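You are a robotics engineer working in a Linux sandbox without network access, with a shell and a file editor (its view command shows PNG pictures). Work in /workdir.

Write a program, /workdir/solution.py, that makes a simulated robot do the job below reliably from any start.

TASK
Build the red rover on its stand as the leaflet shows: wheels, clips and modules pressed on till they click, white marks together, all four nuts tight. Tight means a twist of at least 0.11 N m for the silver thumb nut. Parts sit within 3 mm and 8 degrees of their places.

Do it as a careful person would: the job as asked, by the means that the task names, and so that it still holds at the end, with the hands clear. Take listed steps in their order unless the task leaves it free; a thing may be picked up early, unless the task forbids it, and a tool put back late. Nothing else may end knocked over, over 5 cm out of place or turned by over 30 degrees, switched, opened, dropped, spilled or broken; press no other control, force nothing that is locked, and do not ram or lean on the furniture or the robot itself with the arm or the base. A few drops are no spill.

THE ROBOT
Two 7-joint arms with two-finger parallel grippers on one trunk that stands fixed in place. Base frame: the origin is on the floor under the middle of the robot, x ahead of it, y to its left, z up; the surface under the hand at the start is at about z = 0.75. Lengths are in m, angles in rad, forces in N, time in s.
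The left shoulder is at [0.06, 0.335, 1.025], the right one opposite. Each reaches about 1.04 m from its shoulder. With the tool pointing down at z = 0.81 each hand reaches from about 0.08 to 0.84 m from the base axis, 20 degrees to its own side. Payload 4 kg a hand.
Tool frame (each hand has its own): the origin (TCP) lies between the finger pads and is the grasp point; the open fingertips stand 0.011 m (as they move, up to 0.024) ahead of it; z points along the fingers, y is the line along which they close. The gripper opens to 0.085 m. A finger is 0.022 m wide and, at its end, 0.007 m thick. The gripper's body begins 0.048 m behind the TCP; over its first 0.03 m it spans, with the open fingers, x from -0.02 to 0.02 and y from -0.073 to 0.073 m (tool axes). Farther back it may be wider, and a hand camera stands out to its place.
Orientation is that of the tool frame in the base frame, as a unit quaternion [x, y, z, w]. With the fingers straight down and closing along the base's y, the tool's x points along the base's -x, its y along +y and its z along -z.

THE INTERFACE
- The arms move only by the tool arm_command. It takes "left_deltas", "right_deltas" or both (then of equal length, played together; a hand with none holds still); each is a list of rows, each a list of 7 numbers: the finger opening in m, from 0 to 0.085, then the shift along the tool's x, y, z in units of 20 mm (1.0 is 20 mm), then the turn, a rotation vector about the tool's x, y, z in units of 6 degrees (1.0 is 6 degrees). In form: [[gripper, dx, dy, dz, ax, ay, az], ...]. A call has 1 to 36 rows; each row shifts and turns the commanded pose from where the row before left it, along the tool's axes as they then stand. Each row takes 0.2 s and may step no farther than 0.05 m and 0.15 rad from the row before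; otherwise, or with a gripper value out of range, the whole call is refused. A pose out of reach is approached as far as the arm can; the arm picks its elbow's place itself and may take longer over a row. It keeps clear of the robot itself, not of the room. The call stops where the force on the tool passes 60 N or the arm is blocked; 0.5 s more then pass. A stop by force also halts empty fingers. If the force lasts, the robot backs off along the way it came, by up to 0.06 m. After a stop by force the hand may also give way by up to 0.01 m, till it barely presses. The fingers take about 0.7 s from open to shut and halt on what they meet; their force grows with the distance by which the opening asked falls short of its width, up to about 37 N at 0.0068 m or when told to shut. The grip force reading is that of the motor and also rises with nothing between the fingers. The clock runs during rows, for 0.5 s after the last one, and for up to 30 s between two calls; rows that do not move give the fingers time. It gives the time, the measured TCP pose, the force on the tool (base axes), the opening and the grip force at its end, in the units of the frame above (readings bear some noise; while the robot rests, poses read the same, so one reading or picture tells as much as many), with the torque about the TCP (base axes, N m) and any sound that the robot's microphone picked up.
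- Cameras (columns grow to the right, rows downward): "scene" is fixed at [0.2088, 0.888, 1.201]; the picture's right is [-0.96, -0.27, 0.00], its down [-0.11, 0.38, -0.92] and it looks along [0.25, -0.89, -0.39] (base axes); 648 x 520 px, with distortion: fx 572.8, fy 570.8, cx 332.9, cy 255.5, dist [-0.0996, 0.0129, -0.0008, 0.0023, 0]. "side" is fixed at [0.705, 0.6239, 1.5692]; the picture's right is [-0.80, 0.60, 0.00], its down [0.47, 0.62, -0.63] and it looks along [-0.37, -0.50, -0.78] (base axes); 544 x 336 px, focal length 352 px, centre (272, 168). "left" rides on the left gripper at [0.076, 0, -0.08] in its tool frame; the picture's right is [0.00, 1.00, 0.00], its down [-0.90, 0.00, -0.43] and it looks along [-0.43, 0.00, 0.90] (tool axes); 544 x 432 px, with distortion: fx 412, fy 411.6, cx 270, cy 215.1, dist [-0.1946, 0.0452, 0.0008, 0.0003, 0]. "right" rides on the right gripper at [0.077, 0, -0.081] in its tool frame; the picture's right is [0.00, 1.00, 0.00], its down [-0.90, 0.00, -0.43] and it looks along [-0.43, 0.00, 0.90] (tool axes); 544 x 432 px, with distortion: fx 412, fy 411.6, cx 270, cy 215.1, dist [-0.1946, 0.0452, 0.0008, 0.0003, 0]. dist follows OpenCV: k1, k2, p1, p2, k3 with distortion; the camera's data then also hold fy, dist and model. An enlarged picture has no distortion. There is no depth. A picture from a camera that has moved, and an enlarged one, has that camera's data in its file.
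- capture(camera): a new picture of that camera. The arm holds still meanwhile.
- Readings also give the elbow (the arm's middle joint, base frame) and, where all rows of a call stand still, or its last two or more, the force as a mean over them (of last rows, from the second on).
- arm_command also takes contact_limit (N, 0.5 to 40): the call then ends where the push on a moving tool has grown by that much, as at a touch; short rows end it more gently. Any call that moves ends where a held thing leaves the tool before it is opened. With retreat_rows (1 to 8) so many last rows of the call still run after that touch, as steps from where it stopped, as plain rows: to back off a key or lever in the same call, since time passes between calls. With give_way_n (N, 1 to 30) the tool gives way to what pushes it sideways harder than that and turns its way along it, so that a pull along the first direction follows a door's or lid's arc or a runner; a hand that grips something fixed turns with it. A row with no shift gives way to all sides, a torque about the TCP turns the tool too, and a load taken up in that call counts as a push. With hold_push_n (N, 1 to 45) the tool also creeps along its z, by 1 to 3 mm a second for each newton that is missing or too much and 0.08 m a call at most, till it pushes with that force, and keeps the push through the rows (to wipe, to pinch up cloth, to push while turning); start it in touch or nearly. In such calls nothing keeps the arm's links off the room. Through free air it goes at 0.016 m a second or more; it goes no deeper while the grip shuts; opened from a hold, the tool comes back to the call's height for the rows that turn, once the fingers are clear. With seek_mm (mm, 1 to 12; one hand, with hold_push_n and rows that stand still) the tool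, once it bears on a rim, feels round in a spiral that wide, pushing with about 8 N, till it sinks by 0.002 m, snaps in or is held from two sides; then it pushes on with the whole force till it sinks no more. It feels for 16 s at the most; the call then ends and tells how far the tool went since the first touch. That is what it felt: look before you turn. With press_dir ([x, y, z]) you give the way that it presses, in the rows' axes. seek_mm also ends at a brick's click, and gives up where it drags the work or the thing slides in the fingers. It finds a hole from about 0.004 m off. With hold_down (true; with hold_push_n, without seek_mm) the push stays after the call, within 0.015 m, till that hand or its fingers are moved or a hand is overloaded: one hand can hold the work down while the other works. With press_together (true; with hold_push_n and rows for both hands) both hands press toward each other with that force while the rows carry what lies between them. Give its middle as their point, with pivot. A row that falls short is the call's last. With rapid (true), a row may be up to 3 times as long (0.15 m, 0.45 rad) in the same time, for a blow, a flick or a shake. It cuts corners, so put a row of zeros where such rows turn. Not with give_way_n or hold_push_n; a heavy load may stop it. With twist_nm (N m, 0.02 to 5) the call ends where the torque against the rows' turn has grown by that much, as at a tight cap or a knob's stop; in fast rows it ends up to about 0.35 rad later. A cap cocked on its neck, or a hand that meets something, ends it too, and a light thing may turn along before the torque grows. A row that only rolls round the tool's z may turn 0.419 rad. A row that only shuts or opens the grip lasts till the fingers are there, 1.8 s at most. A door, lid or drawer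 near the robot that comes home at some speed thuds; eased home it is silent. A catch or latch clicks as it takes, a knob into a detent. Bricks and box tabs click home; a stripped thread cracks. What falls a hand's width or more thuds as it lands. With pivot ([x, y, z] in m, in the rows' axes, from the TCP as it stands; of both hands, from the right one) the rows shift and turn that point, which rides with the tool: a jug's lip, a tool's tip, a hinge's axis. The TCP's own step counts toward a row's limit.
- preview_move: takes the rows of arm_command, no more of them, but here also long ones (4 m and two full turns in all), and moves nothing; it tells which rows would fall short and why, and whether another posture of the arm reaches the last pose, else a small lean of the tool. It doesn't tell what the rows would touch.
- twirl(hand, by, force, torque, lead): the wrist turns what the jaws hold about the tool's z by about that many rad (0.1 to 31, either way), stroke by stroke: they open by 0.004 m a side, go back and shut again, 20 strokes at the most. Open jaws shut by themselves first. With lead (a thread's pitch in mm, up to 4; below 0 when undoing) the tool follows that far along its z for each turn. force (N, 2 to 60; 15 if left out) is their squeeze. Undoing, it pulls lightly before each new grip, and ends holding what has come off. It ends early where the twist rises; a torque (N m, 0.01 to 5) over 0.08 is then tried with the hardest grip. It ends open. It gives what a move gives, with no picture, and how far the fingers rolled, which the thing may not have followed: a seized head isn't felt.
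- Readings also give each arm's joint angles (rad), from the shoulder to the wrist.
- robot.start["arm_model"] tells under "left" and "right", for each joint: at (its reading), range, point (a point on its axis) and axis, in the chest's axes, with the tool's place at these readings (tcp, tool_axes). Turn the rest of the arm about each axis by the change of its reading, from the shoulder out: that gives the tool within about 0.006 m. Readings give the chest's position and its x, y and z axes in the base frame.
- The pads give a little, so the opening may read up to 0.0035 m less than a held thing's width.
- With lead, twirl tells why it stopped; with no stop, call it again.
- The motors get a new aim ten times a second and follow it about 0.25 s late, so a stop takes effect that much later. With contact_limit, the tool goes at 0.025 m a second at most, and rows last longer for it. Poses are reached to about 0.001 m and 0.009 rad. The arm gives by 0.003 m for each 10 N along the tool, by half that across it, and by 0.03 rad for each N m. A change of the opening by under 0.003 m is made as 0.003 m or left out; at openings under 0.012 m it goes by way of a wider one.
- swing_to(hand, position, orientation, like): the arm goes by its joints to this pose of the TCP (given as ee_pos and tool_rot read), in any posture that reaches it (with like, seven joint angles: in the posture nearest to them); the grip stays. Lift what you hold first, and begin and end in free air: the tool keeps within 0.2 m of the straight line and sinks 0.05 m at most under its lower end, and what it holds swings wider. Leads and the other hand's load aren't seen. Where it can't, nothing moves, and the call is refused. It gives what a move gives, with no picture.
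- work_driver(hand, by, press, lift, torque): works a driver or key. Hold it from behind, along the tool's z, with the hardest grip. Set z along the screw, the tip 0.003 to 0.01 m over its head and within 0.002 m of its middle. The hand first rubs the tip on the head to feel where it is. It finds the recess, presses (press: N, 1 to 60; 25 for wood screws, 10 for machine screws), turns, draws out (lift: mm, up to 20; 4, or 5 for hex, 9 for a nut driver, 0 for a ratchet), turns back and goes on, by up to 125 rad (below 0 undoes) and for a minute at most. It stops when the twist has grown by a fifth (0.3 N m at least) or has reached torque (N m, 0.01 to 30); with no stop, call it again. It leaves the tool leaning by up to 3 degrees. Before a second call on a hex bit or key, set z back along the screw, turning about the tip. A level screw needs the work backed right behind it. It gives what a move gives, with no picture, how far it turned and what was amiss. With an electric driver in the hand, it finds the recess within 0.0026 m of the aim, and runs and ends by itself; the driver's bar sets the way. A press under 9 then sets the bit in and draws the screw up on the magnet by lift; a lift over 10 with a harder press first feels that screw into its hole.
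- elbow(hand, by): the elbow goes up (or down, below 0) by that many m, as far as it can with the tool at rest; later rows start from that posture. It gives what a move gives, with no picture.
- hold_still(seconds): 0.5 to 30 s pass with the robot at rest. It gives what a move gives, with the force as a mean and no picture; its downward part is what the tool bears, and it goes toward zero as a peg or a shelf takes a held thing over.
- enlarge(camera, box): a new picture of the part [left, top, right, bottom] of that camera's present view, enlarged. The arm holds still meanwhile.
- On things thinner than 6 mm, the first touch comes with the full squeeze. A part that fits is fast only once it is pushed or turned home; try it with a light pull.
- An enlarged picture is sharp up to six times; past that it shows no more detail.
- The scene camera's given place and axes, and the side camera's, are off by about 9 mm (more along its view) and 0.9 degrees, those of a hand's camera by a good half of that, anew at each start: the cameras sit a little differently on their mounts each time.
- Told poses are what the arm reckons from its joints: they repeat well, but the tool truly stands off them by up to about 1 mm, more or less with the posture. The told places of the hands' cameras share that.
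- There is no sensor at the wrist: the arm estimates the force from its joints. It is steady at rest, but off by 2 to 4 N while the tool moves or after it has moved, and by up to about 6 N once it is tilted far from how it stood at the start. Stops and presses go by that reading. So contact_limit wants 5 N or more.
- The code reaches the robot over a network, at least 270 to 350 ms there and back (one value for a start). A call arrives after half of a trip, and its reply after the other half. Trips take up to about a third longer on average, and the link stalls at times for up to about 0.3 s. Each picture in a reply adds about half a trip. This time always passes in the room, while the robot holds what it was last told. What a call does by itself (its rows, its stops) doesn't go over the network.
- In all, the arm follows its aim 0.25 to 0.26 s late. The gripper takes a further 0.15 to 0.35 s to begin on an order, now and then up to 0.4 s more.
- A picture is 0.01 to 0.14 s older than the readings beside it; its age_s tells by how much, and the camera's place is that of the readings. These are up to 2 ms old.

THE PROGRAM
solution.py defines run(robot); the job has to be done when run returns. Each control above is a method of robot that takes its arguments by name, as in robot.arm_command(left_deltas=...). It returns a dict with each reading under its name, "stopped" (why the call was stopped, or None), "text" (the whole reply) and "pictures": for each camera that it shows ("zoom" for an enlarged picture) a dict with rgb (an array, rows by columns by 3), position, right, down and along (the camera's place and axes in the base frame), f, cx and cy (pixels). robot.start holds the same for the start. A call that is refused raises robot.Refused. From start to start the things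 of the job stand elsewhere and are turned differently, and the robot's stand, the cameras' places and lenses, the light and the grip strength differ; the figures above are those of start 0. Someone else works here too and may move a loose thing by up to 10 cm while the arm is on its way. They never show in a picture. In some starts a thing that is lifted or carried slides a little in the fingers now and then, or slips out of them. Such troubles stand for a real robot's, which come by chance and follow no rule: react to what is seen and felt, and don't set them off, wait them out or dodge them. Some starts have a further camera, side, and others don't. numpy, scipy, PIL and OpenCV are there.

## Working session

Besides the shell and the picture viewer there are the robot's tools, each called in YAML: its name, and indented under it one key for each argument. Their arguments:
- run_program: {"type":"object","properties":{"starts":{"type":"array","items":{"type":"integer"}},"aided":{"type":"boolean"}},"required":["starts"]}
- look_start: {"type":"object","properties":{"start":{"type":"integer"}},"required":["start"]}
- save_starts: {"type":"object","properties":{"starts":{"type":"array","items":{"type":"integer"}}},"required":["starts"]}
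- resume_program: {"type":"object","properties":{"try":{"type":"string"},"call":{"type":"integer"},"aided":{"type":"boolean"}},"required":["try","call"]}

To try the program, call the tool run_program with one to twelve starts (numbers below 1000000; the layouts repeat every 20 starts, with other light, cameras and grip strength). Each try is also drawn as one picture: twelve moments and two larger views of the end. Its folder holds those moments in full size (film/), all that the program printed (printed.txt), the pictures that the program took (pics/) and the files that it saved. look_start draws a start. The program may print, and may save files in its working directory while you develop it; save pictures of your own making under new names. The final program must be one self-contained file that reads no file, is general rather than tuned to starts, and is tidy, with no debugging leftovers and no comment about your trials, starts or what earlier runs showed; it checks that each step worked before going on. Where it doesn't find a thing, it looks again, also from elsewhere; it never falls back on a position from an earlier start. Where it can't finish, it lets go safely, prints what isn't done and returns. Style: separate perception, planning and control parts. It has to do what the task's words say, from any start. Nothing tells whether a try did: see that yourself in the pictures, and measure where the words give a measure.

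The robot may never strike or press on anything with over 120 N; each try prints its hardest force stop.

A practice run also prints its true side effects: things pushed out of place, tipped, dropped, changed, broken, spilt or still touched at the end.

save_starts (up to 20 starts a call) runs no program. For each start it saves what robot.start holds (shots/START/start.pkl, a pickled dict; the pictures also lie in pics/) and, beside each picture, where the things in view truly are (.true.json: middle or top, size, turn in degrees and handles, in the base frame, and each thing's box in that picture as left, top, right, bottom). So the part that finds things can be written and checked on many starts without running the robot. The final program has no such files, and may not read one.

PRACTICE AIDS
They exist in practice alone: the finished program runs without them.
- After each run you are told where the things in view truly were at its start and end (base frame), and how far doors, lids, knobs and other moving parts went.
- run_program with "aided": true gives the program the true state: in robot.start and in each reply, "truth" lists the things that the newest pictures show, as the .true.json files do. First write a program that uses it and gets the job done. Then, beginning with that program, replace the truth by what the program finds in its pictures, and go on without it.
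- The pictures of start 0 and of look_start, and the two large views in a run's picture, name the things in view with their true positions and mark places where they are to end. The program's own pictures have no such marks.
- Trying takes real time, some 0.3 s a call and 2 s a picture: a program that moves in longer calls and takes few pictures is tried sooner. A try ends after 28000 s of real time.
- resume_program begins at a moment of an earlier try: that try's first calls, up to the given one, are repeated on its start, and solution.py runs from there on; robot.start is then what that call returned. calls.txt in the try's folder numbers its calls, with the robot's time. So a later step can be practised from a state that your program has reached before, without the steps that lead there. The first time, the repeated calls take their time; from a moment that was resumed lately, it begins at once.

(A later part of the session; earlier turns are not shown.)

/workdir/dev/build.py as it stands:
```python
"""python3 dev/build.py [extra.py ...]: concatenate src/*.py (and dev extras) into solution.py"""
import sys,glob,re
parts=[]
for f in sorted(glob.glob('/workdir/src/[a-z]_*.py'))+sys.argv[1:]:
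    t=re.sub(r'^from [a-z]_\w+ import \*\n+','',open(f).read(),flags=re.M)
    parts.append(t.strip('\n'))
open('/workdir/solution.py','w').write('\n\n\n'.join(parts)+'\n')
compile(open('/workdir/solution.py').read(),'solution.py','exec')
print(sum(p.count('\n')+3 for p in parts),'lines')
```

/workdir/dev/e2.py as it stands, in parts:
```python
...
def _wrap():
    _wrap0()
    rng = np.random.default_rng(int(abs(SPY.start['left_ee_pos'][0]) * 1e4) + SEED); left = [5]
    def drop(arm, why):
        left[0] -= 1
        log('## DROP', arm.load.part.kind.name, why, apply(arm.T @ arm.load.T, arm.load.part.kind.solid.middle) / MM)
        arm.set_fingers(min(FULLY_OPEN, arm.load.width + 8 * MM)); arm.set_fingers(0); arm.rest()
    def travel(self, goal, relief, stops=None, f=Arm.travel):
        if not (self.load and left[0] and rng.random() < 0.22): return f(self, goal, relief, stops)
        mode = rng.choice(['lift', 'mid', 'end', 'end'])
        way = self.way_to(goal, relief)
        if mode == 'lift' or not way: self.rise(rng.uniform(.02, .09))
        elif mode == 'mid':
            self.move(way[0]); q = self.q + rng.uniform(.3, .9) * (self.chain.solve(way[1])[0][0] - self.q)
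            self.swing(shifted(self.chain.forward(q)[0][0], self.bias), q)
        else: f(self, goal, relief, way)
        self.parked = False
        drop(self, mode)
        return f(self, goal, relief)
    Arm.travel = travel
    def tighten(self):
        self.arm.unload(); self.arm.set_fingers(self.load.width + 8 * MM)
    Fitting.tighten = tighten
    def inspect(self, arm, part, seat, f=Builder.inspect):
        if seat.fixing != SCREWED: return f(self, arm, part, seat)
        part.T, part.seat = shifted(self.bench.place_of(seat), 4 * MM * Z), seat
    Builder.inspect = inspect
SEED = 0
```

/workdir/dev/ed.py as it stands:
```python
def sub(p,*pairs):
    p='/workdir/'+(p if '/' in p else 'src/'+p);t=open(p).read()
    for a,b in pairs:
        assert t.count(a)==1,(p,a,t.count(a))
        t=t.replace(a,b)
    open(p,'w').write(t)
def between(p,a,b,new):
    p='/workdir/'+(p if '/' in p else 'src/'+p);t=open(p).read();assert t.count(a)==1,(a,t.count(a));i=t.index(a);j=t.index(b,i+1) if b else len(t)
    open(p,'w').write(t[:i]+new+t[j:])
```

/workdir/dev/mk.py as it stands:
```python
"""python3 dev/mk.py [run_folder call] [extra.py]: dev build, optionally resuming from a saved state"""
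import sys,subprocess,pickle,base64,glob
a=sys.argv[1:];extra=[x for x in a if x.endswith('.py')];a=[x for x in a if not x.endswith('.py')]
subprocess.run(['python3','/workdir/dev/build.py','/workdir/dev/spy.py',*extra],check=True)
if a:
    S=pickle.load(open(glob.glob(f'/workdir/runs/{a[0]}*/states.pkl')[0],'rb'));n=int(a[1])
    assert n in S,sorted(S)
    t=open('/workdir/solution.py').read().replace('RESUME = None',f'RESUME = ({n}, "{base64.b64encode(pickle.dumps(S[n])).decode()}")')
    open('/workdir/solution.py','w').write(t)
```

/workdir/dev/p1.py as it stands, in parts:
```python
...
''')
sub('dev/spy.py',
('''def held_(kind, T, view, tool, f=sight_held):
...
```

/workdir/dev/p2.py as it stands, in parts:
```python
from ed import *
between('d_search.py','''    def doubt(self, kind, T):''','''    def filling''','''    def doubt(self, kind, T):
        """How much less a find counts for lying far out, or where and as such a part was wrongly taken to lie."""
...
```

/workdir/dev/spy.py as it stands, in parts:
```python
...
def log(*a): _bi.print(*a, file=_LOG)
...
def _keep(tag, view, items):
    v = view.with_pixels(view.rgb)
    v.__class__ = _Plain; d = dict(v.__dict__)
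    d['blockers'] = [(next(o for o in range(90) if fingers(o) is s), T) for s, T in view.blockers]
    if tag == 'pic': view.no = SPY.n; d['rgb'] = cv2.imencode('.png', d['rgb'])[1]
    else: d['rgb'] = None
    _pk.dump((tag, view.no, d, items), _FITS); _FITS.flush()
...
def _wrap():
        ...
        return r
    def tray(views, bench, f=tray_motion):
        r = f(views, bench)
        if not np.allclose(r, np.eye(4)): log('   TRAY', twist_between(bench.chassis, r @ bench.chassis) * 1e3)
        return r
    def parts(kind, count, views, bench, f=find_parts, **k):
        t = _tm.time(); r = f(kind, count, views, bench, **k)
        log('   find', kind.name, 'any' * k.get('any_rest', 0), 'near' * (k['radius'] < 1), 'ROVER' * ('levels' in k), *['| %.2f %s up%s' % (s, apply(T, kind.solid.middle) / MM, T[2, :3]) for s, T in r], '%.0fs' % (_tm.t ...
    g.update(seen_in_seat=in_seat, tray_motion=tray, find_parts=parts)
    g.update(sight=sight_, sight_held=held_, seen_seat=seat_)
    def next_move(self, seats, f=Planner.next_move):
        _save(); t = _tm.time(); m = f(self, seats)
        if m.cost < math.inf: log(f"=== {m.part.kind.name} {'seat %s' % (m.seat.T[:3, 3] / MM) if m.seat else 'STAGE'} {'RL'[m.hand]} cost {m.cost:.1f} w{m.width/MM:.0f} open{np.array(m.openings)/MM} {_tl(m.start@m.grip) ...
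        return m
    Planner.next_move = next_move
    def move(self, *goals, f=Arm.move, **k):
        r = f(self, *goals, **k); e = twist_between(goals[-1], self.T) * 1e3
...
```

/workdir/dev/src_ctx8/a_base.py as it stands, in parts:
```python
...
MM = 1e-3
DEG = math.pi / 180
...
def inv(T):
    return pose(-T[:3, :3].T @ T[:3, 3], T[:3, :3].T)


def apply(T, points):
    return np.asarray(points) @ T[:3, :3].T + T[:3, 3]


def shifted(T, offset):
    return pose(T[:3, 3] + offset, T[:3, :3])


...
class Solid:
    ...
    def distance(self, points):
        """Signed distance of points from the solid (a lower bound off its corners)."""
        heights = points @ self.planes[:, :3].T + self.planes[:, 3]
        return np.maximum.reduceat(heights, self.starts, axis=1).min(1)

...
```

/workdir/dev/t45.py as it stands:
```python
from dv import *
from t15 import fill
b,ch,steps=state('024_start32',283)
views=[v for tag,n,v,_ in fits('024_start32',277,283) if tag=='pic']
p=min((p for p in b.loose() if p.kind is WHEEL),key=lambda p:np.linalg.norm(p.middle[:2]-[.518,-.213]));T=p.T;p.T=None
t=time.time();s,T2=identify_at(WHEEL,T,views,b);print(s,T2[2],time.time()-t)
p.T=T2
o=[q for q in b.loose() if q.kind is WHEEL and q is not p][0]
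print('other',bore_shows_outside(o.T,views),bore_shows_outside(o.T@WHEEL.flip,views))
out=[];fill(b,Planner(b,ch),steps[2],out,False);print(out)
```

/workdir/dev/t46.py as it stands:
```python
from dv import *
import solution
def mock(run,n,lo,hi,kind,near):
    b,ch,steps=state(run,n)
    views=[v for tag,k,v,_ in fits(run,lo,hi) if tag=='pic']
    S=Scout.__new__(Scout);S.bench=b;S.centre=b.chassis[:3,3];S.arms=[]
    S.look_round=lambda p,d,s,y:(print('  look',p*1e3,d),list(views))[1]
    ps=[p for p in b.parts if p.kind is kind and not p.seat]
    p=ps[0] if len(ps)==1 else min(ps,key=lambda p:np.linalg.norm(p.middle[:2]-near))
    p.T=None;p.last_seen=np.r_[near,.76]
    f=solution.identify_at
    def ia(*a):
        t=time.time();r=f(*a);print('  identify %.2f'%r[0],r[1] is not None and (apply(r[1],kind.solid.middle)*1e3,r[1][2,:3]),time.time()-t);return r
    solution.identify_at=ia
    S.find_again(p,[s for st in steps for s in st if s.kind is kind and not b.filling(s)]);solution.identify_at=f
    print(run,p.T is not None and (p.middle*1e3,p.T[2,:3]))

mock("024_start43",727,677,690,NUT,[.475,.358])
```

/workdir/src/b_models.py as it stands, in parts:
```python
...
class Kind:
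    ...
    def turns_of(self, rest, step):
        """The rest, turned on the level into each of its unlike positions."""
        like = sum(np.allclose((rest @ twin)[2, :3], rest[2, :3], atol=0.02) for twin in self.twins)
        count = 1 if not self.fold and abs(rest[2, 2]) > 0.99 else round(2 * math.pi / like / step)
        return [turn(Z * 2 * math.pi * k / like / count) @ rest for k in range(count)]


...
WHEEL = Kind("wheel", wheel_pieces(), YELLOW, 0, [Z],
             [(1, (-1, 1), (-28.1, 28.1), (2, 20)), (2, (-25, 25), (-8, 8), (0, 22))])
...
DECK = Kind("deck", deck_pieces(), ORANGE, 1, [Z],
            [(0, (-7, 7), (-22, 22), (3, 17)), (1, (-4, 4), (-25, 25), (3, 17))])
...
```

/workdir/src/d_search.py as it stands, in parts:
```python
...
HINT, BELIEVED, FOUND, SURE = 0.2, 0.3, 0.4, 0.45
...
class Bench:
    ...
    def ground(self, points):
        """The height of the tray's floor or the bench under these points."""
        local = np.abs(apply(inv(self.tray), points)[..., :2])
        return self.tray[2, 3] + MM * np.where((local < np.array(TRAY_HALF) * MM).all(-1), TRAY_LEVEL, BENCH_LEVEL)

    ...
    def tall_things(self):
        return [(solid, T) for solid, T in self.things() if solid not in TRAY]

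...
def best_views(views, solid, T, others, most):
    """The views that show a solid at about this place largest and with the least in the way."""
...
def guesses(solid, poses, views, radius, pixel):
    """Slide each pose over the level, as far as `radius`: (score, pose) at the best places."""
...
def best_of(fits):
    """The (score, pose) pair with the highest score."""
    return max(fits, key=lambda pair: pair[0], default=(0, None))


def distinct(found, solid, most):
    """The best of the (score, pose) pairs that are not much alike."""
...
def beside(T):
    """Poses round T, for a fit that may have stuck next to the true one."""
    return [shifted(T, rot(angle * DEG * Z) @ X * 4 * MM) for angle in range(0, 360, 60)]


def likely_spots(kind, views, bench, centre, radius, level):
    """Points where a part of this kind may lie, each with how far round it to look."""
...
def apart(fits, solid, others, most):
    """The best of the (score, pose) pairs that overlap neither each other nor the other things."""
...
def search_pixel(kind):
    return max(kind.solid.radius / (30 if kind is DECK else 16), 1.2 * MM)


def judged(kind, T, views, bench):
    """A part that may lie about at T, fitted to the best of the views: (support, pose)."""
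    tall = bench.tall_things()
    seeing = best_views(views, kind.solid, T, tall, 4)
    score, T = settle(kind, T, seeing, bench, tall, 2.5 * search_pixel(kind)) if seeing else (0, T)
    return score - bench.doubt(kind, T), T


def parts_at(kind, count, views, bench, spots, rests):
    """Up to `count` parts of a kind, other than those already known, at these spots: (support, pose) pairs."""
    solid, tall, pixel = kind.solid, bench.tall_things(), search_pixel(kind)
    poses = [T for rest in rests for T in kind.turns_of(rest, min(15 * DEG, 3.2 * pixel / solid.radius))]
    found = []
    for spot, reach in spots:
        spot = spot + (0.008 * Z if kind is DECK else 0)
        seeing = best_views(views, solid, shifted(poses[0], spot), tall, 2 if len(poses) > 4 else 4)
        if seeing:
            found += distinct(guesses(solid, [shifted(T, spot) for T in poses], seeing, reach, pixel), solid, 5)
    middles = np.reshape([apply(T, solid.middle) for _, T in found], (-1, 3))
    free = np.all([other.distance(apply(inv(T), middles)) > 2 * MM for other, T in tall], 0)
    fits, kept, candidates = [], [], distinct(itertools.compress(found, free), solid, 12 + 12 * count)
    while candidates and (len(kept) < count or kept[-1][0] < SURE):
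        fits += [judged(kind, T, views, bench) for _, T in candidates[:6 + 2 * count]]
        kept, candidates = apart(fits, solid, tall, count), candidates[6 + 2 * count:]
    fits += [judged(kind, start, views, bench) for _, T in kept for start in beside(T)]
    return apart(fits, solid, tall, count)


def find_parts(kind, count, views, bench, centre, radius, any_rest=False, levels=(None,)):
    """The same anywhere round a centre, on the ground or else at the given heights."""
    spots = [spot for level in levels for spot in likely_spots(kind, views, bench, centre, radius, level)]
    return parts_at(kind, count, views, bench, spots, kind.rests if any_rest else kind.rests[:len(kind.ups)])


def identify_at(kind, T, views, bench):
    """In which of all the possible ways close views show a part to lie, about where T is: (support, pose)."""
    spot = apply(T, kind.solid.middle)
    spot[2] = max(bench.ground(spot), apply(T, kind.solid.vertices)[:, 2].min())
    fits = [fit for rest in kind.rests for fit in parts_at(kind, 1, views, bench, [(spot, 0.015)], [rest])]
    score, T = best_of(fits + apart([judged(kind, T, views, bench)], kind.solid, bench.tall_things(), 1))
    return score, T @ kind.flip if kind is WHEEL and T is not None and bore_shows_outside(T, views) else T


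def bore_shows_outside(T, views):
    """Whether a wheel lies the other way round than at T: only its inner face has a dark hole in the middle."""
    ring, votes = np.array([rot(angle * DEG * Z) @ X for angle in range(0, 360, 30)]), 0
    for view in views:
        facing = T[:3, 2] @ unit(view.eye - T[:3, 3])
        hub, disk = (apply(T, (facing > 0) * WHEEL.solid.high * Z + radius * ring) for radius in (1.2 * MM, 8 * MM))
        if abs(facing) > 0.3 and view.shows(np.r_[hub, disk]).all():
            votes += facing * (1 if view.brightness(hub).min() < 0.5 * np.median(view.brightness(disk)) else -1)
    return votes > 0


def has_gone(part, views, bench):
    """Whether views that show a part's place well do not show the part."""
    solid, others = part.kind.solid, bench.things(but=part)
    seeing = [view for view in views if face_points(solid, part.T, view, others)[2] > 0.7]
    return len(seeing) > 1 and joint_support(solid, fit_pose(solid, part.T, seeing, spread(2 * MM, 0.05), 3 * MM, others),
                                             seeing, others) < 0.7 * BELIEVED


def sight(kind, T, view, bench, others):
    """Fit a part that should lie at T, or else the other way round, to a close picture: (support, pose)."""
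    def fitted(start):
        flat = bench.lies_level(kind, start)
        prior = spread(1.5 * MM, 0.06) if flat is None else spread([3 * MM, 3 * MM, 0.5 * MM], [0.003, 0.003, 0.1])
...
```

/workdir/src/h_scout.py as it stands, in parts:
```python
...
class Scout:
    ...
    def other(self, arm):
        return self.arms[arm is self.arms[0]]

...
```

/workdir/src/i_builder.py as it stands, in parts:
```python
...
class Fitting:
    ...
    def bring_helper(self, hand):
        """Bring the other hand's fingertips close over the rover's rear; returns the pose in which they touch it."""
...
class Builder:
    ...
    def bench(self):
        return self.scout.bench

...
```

View /workdir/view/a.png

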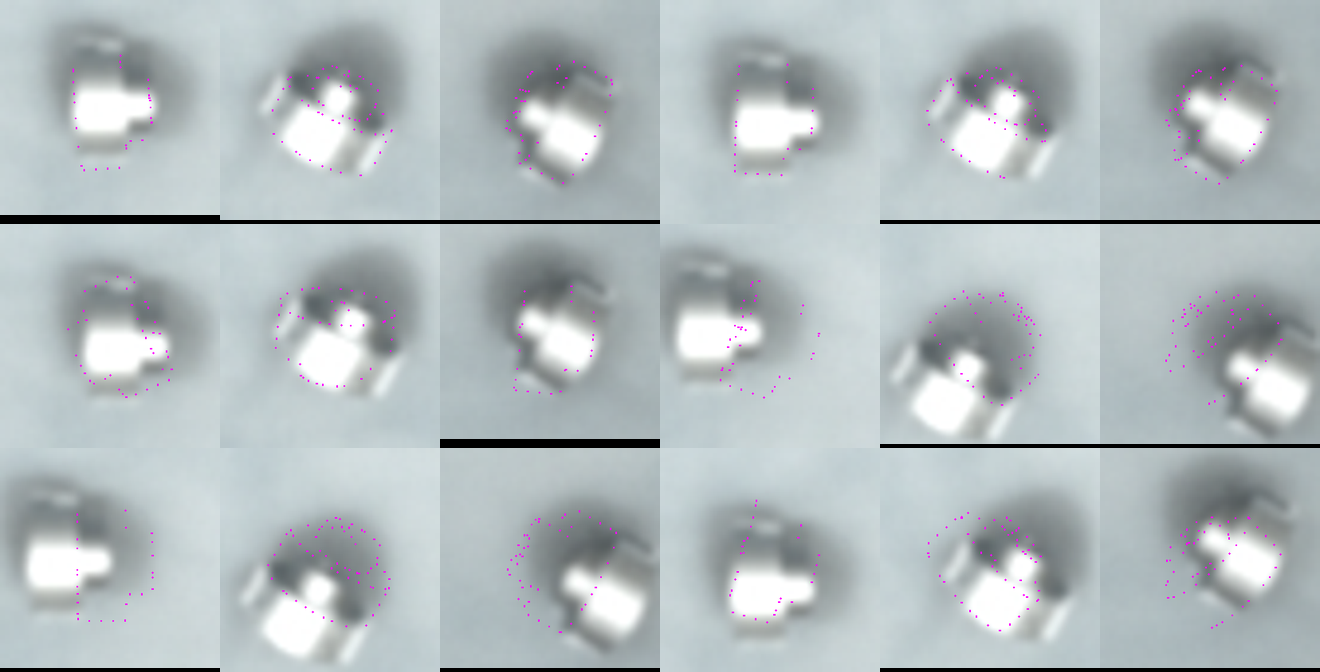

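```bash
cd /workdir/dev && export OMP_NUM_THREADS=1 && cat > p3.py <<'EOF'
from ed import *
between('d_search.py','''def parts_at(kind''','''def bore_shows_outside''','''def find_parts(kind, count, views, bench, centre, radius, any_rest=False, levels=(None,)):
    """Up to `count` parts of a kind, other than those already known: (support, pose) pairs.

    They are sought on the ground, or else at the given heights.
    """
    solid, tall, pixel = kind.solid, bench.tall_things(), search_pixel(kind)
    rests = kind.rests if any_rest else kind.rests[:len(kind.ups)]
    poses = [T for rest in rests for T in kind.turns_of(rest, min(15 * DEG, 3.2 * pixel / solid.radius))]
    found = []
    for spot, reach in [spot for level in levels for spot in likely_spots(kind, views, bench, centre, radius, level)]:
        spot = spot + (0.008 * Z if kind is DECK else 0)
        seeing = best_views(views, solid, shifted(poses[0], spot), tall, 2 if len(poses) > 4 else 4)
        if seeing:
            found += distinct(guesses(solid, [shifted(T, spot) for T in poses], seeing, reach, pixel), solid, 5)
    middles = np.reshape([apply(T, solid.middle) for _, T in found], (-1, 3))
    free = np.all([other.distance(apply(inv(T), middles)) > 2 * MM for other, T in tall], 0)
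    fits, kept, candidates = [], [], distinct(itertools.compress(found, free), solid, 12 + 12 * count)
    while candidates and (len(kept) < count or kept[-1][0] < SURE):
        fits += [judged(kind, T, views, bench) for _, T in candidates[:6 + 2 * count]]
        kept, candidates = apart(fits, solid, tall, count), candidates[6 + 2 * count:]
    fits += [judged(kind, start, views, bench) for _, T in kept for start in beside(T)]
    return apart(fits, solid, tall, count)


def identify_at(kind, T, views, bench):
    """In which of all the possible ways close views show a part to lie, about where T is: (support, pose)."""
    solid, spot, starts = kind.solid, apply(T, kind.solid.middle), [(0, T)]
    spot[2] = max(bench.ground(spot), apply(T, solid.vertices)[:, 2].min())
    for rest in kind.rests:
        poses = [shifted(turned, spot) for turned in kind.turns_of(rest, 12 * DEG)]
        starts += distinct(guesses(solid, poses, views, 0.015, 0.7 * search_pixel(kind)), solid, 120 // len(kind.rests))
    fits = apart([judged(kind, start, views, bench) for _, start in starts], solid, bench.tall_things(), 1)
    fits += [judged(kind, start, views, bench) for _, found in fits for start in (found, *beside(found))]
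    score, T = best_of(apart(fits, solid, bench.tall_things(), 1))
    return score, T @ kind.flip if kind is WHEEL and T is not None and bore_shows_outside(T, views) else T


''')
sub('dev/spy.py',("    g.update(seen_in_seat=in_seat,","""    def ident(kind, T, views, bench, f=identify_at):
        t = _tm.time(); s, F = r = f(kind, T, views, bench)
        log('   close', kind.name, len(views), '%.2f' % s, *([] if F is None else [apply(F, kind.solid.middle) / MM, 'up', F[2, :3]]), '%.0fs' % (_tm.time() - t))
        if F is not None: _keep('close', views[-1], [(kind.name, F)])
        return r
    g.update(identify_at=ident)
    g.update(seen_in_seat=in_seat,"""))
EOF
python3 p3.py && python3 build.py && echo "mock('024_start39',360,352,360,CLIP,[.404,.454])" >> t46.py && python3 t46.py && python3 t45.py
```

```text
2601 lines
  look [475.    358.    754.856] 0.38
  look [473.181 329.81  761.87 ] 0.2130384048104053
  identify 0.40 (array([469.393, 327.476, 765.761]), array([-0.383,  0.924, -0.   ])) 3.360948085784912
  look [343.857 391.063 767.792] 0.2130384048104053
  identify 0.28 (array([343.356, 382.134, 767.719]), array([-0.433,  0.873,  0.224])) 7.228383302688599
  look [586.871 377.758 761.871] 0.2130384048104053
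  identify 0.31 (array([591.191, 377.502, 762.862]), array([ 0.719, -0.193,  0.668])) 7.039100408554077
  look [429.835  58.788 764.008] 0.2130384048104053
  identify 0.41 (array([431.025,  59.483, 764.008]), array([ 0.656, -0.272,  0.704])) 2.6702733039855957
024_start43 (array([431.025,  59.483, 764.008]), array([ 0.656, -0.272,  0.704]))
  look [404.    454.    749.782] 0.38
  look [405.223 489.686 762.58 ] 0.21989572818471342
  identify 0.68 (array([405.22 , 489.717, 762.58 ]), array([ 0., -1.,  0.])) 5.358494758605957
024_start39 (array([405.22 , 489.717, 762.58 ]), array([ 0., -1.,  0.]))
0.7199722260137156 [ 0.    -0.    -1.     0.777] 3.8868792057037354
other False False
['wheel L 1.7 w56 45v>45^', 'wheel* L 7.7 w56 60^>30v', 'wheel R 1.3 w56 45^>45^']
```

```bash
cd /workdir
rm -rf dev/src_ctx10 && cp -r src dev/src_ctx10 && sed -i 's/left = \[5\]/left = [3]/; s/rng.random() < 0.22/rng.random() < 0.12/; s/^SEED = 0/SEED = 1/' dev/e2.py && python3 dev/mk.py dev/e2.py && python3 -c "import solution" && df -h /workdir | tail -1
```

```text
2765 lines
/dev/vda        252G  5.2G   76G   7% /
```

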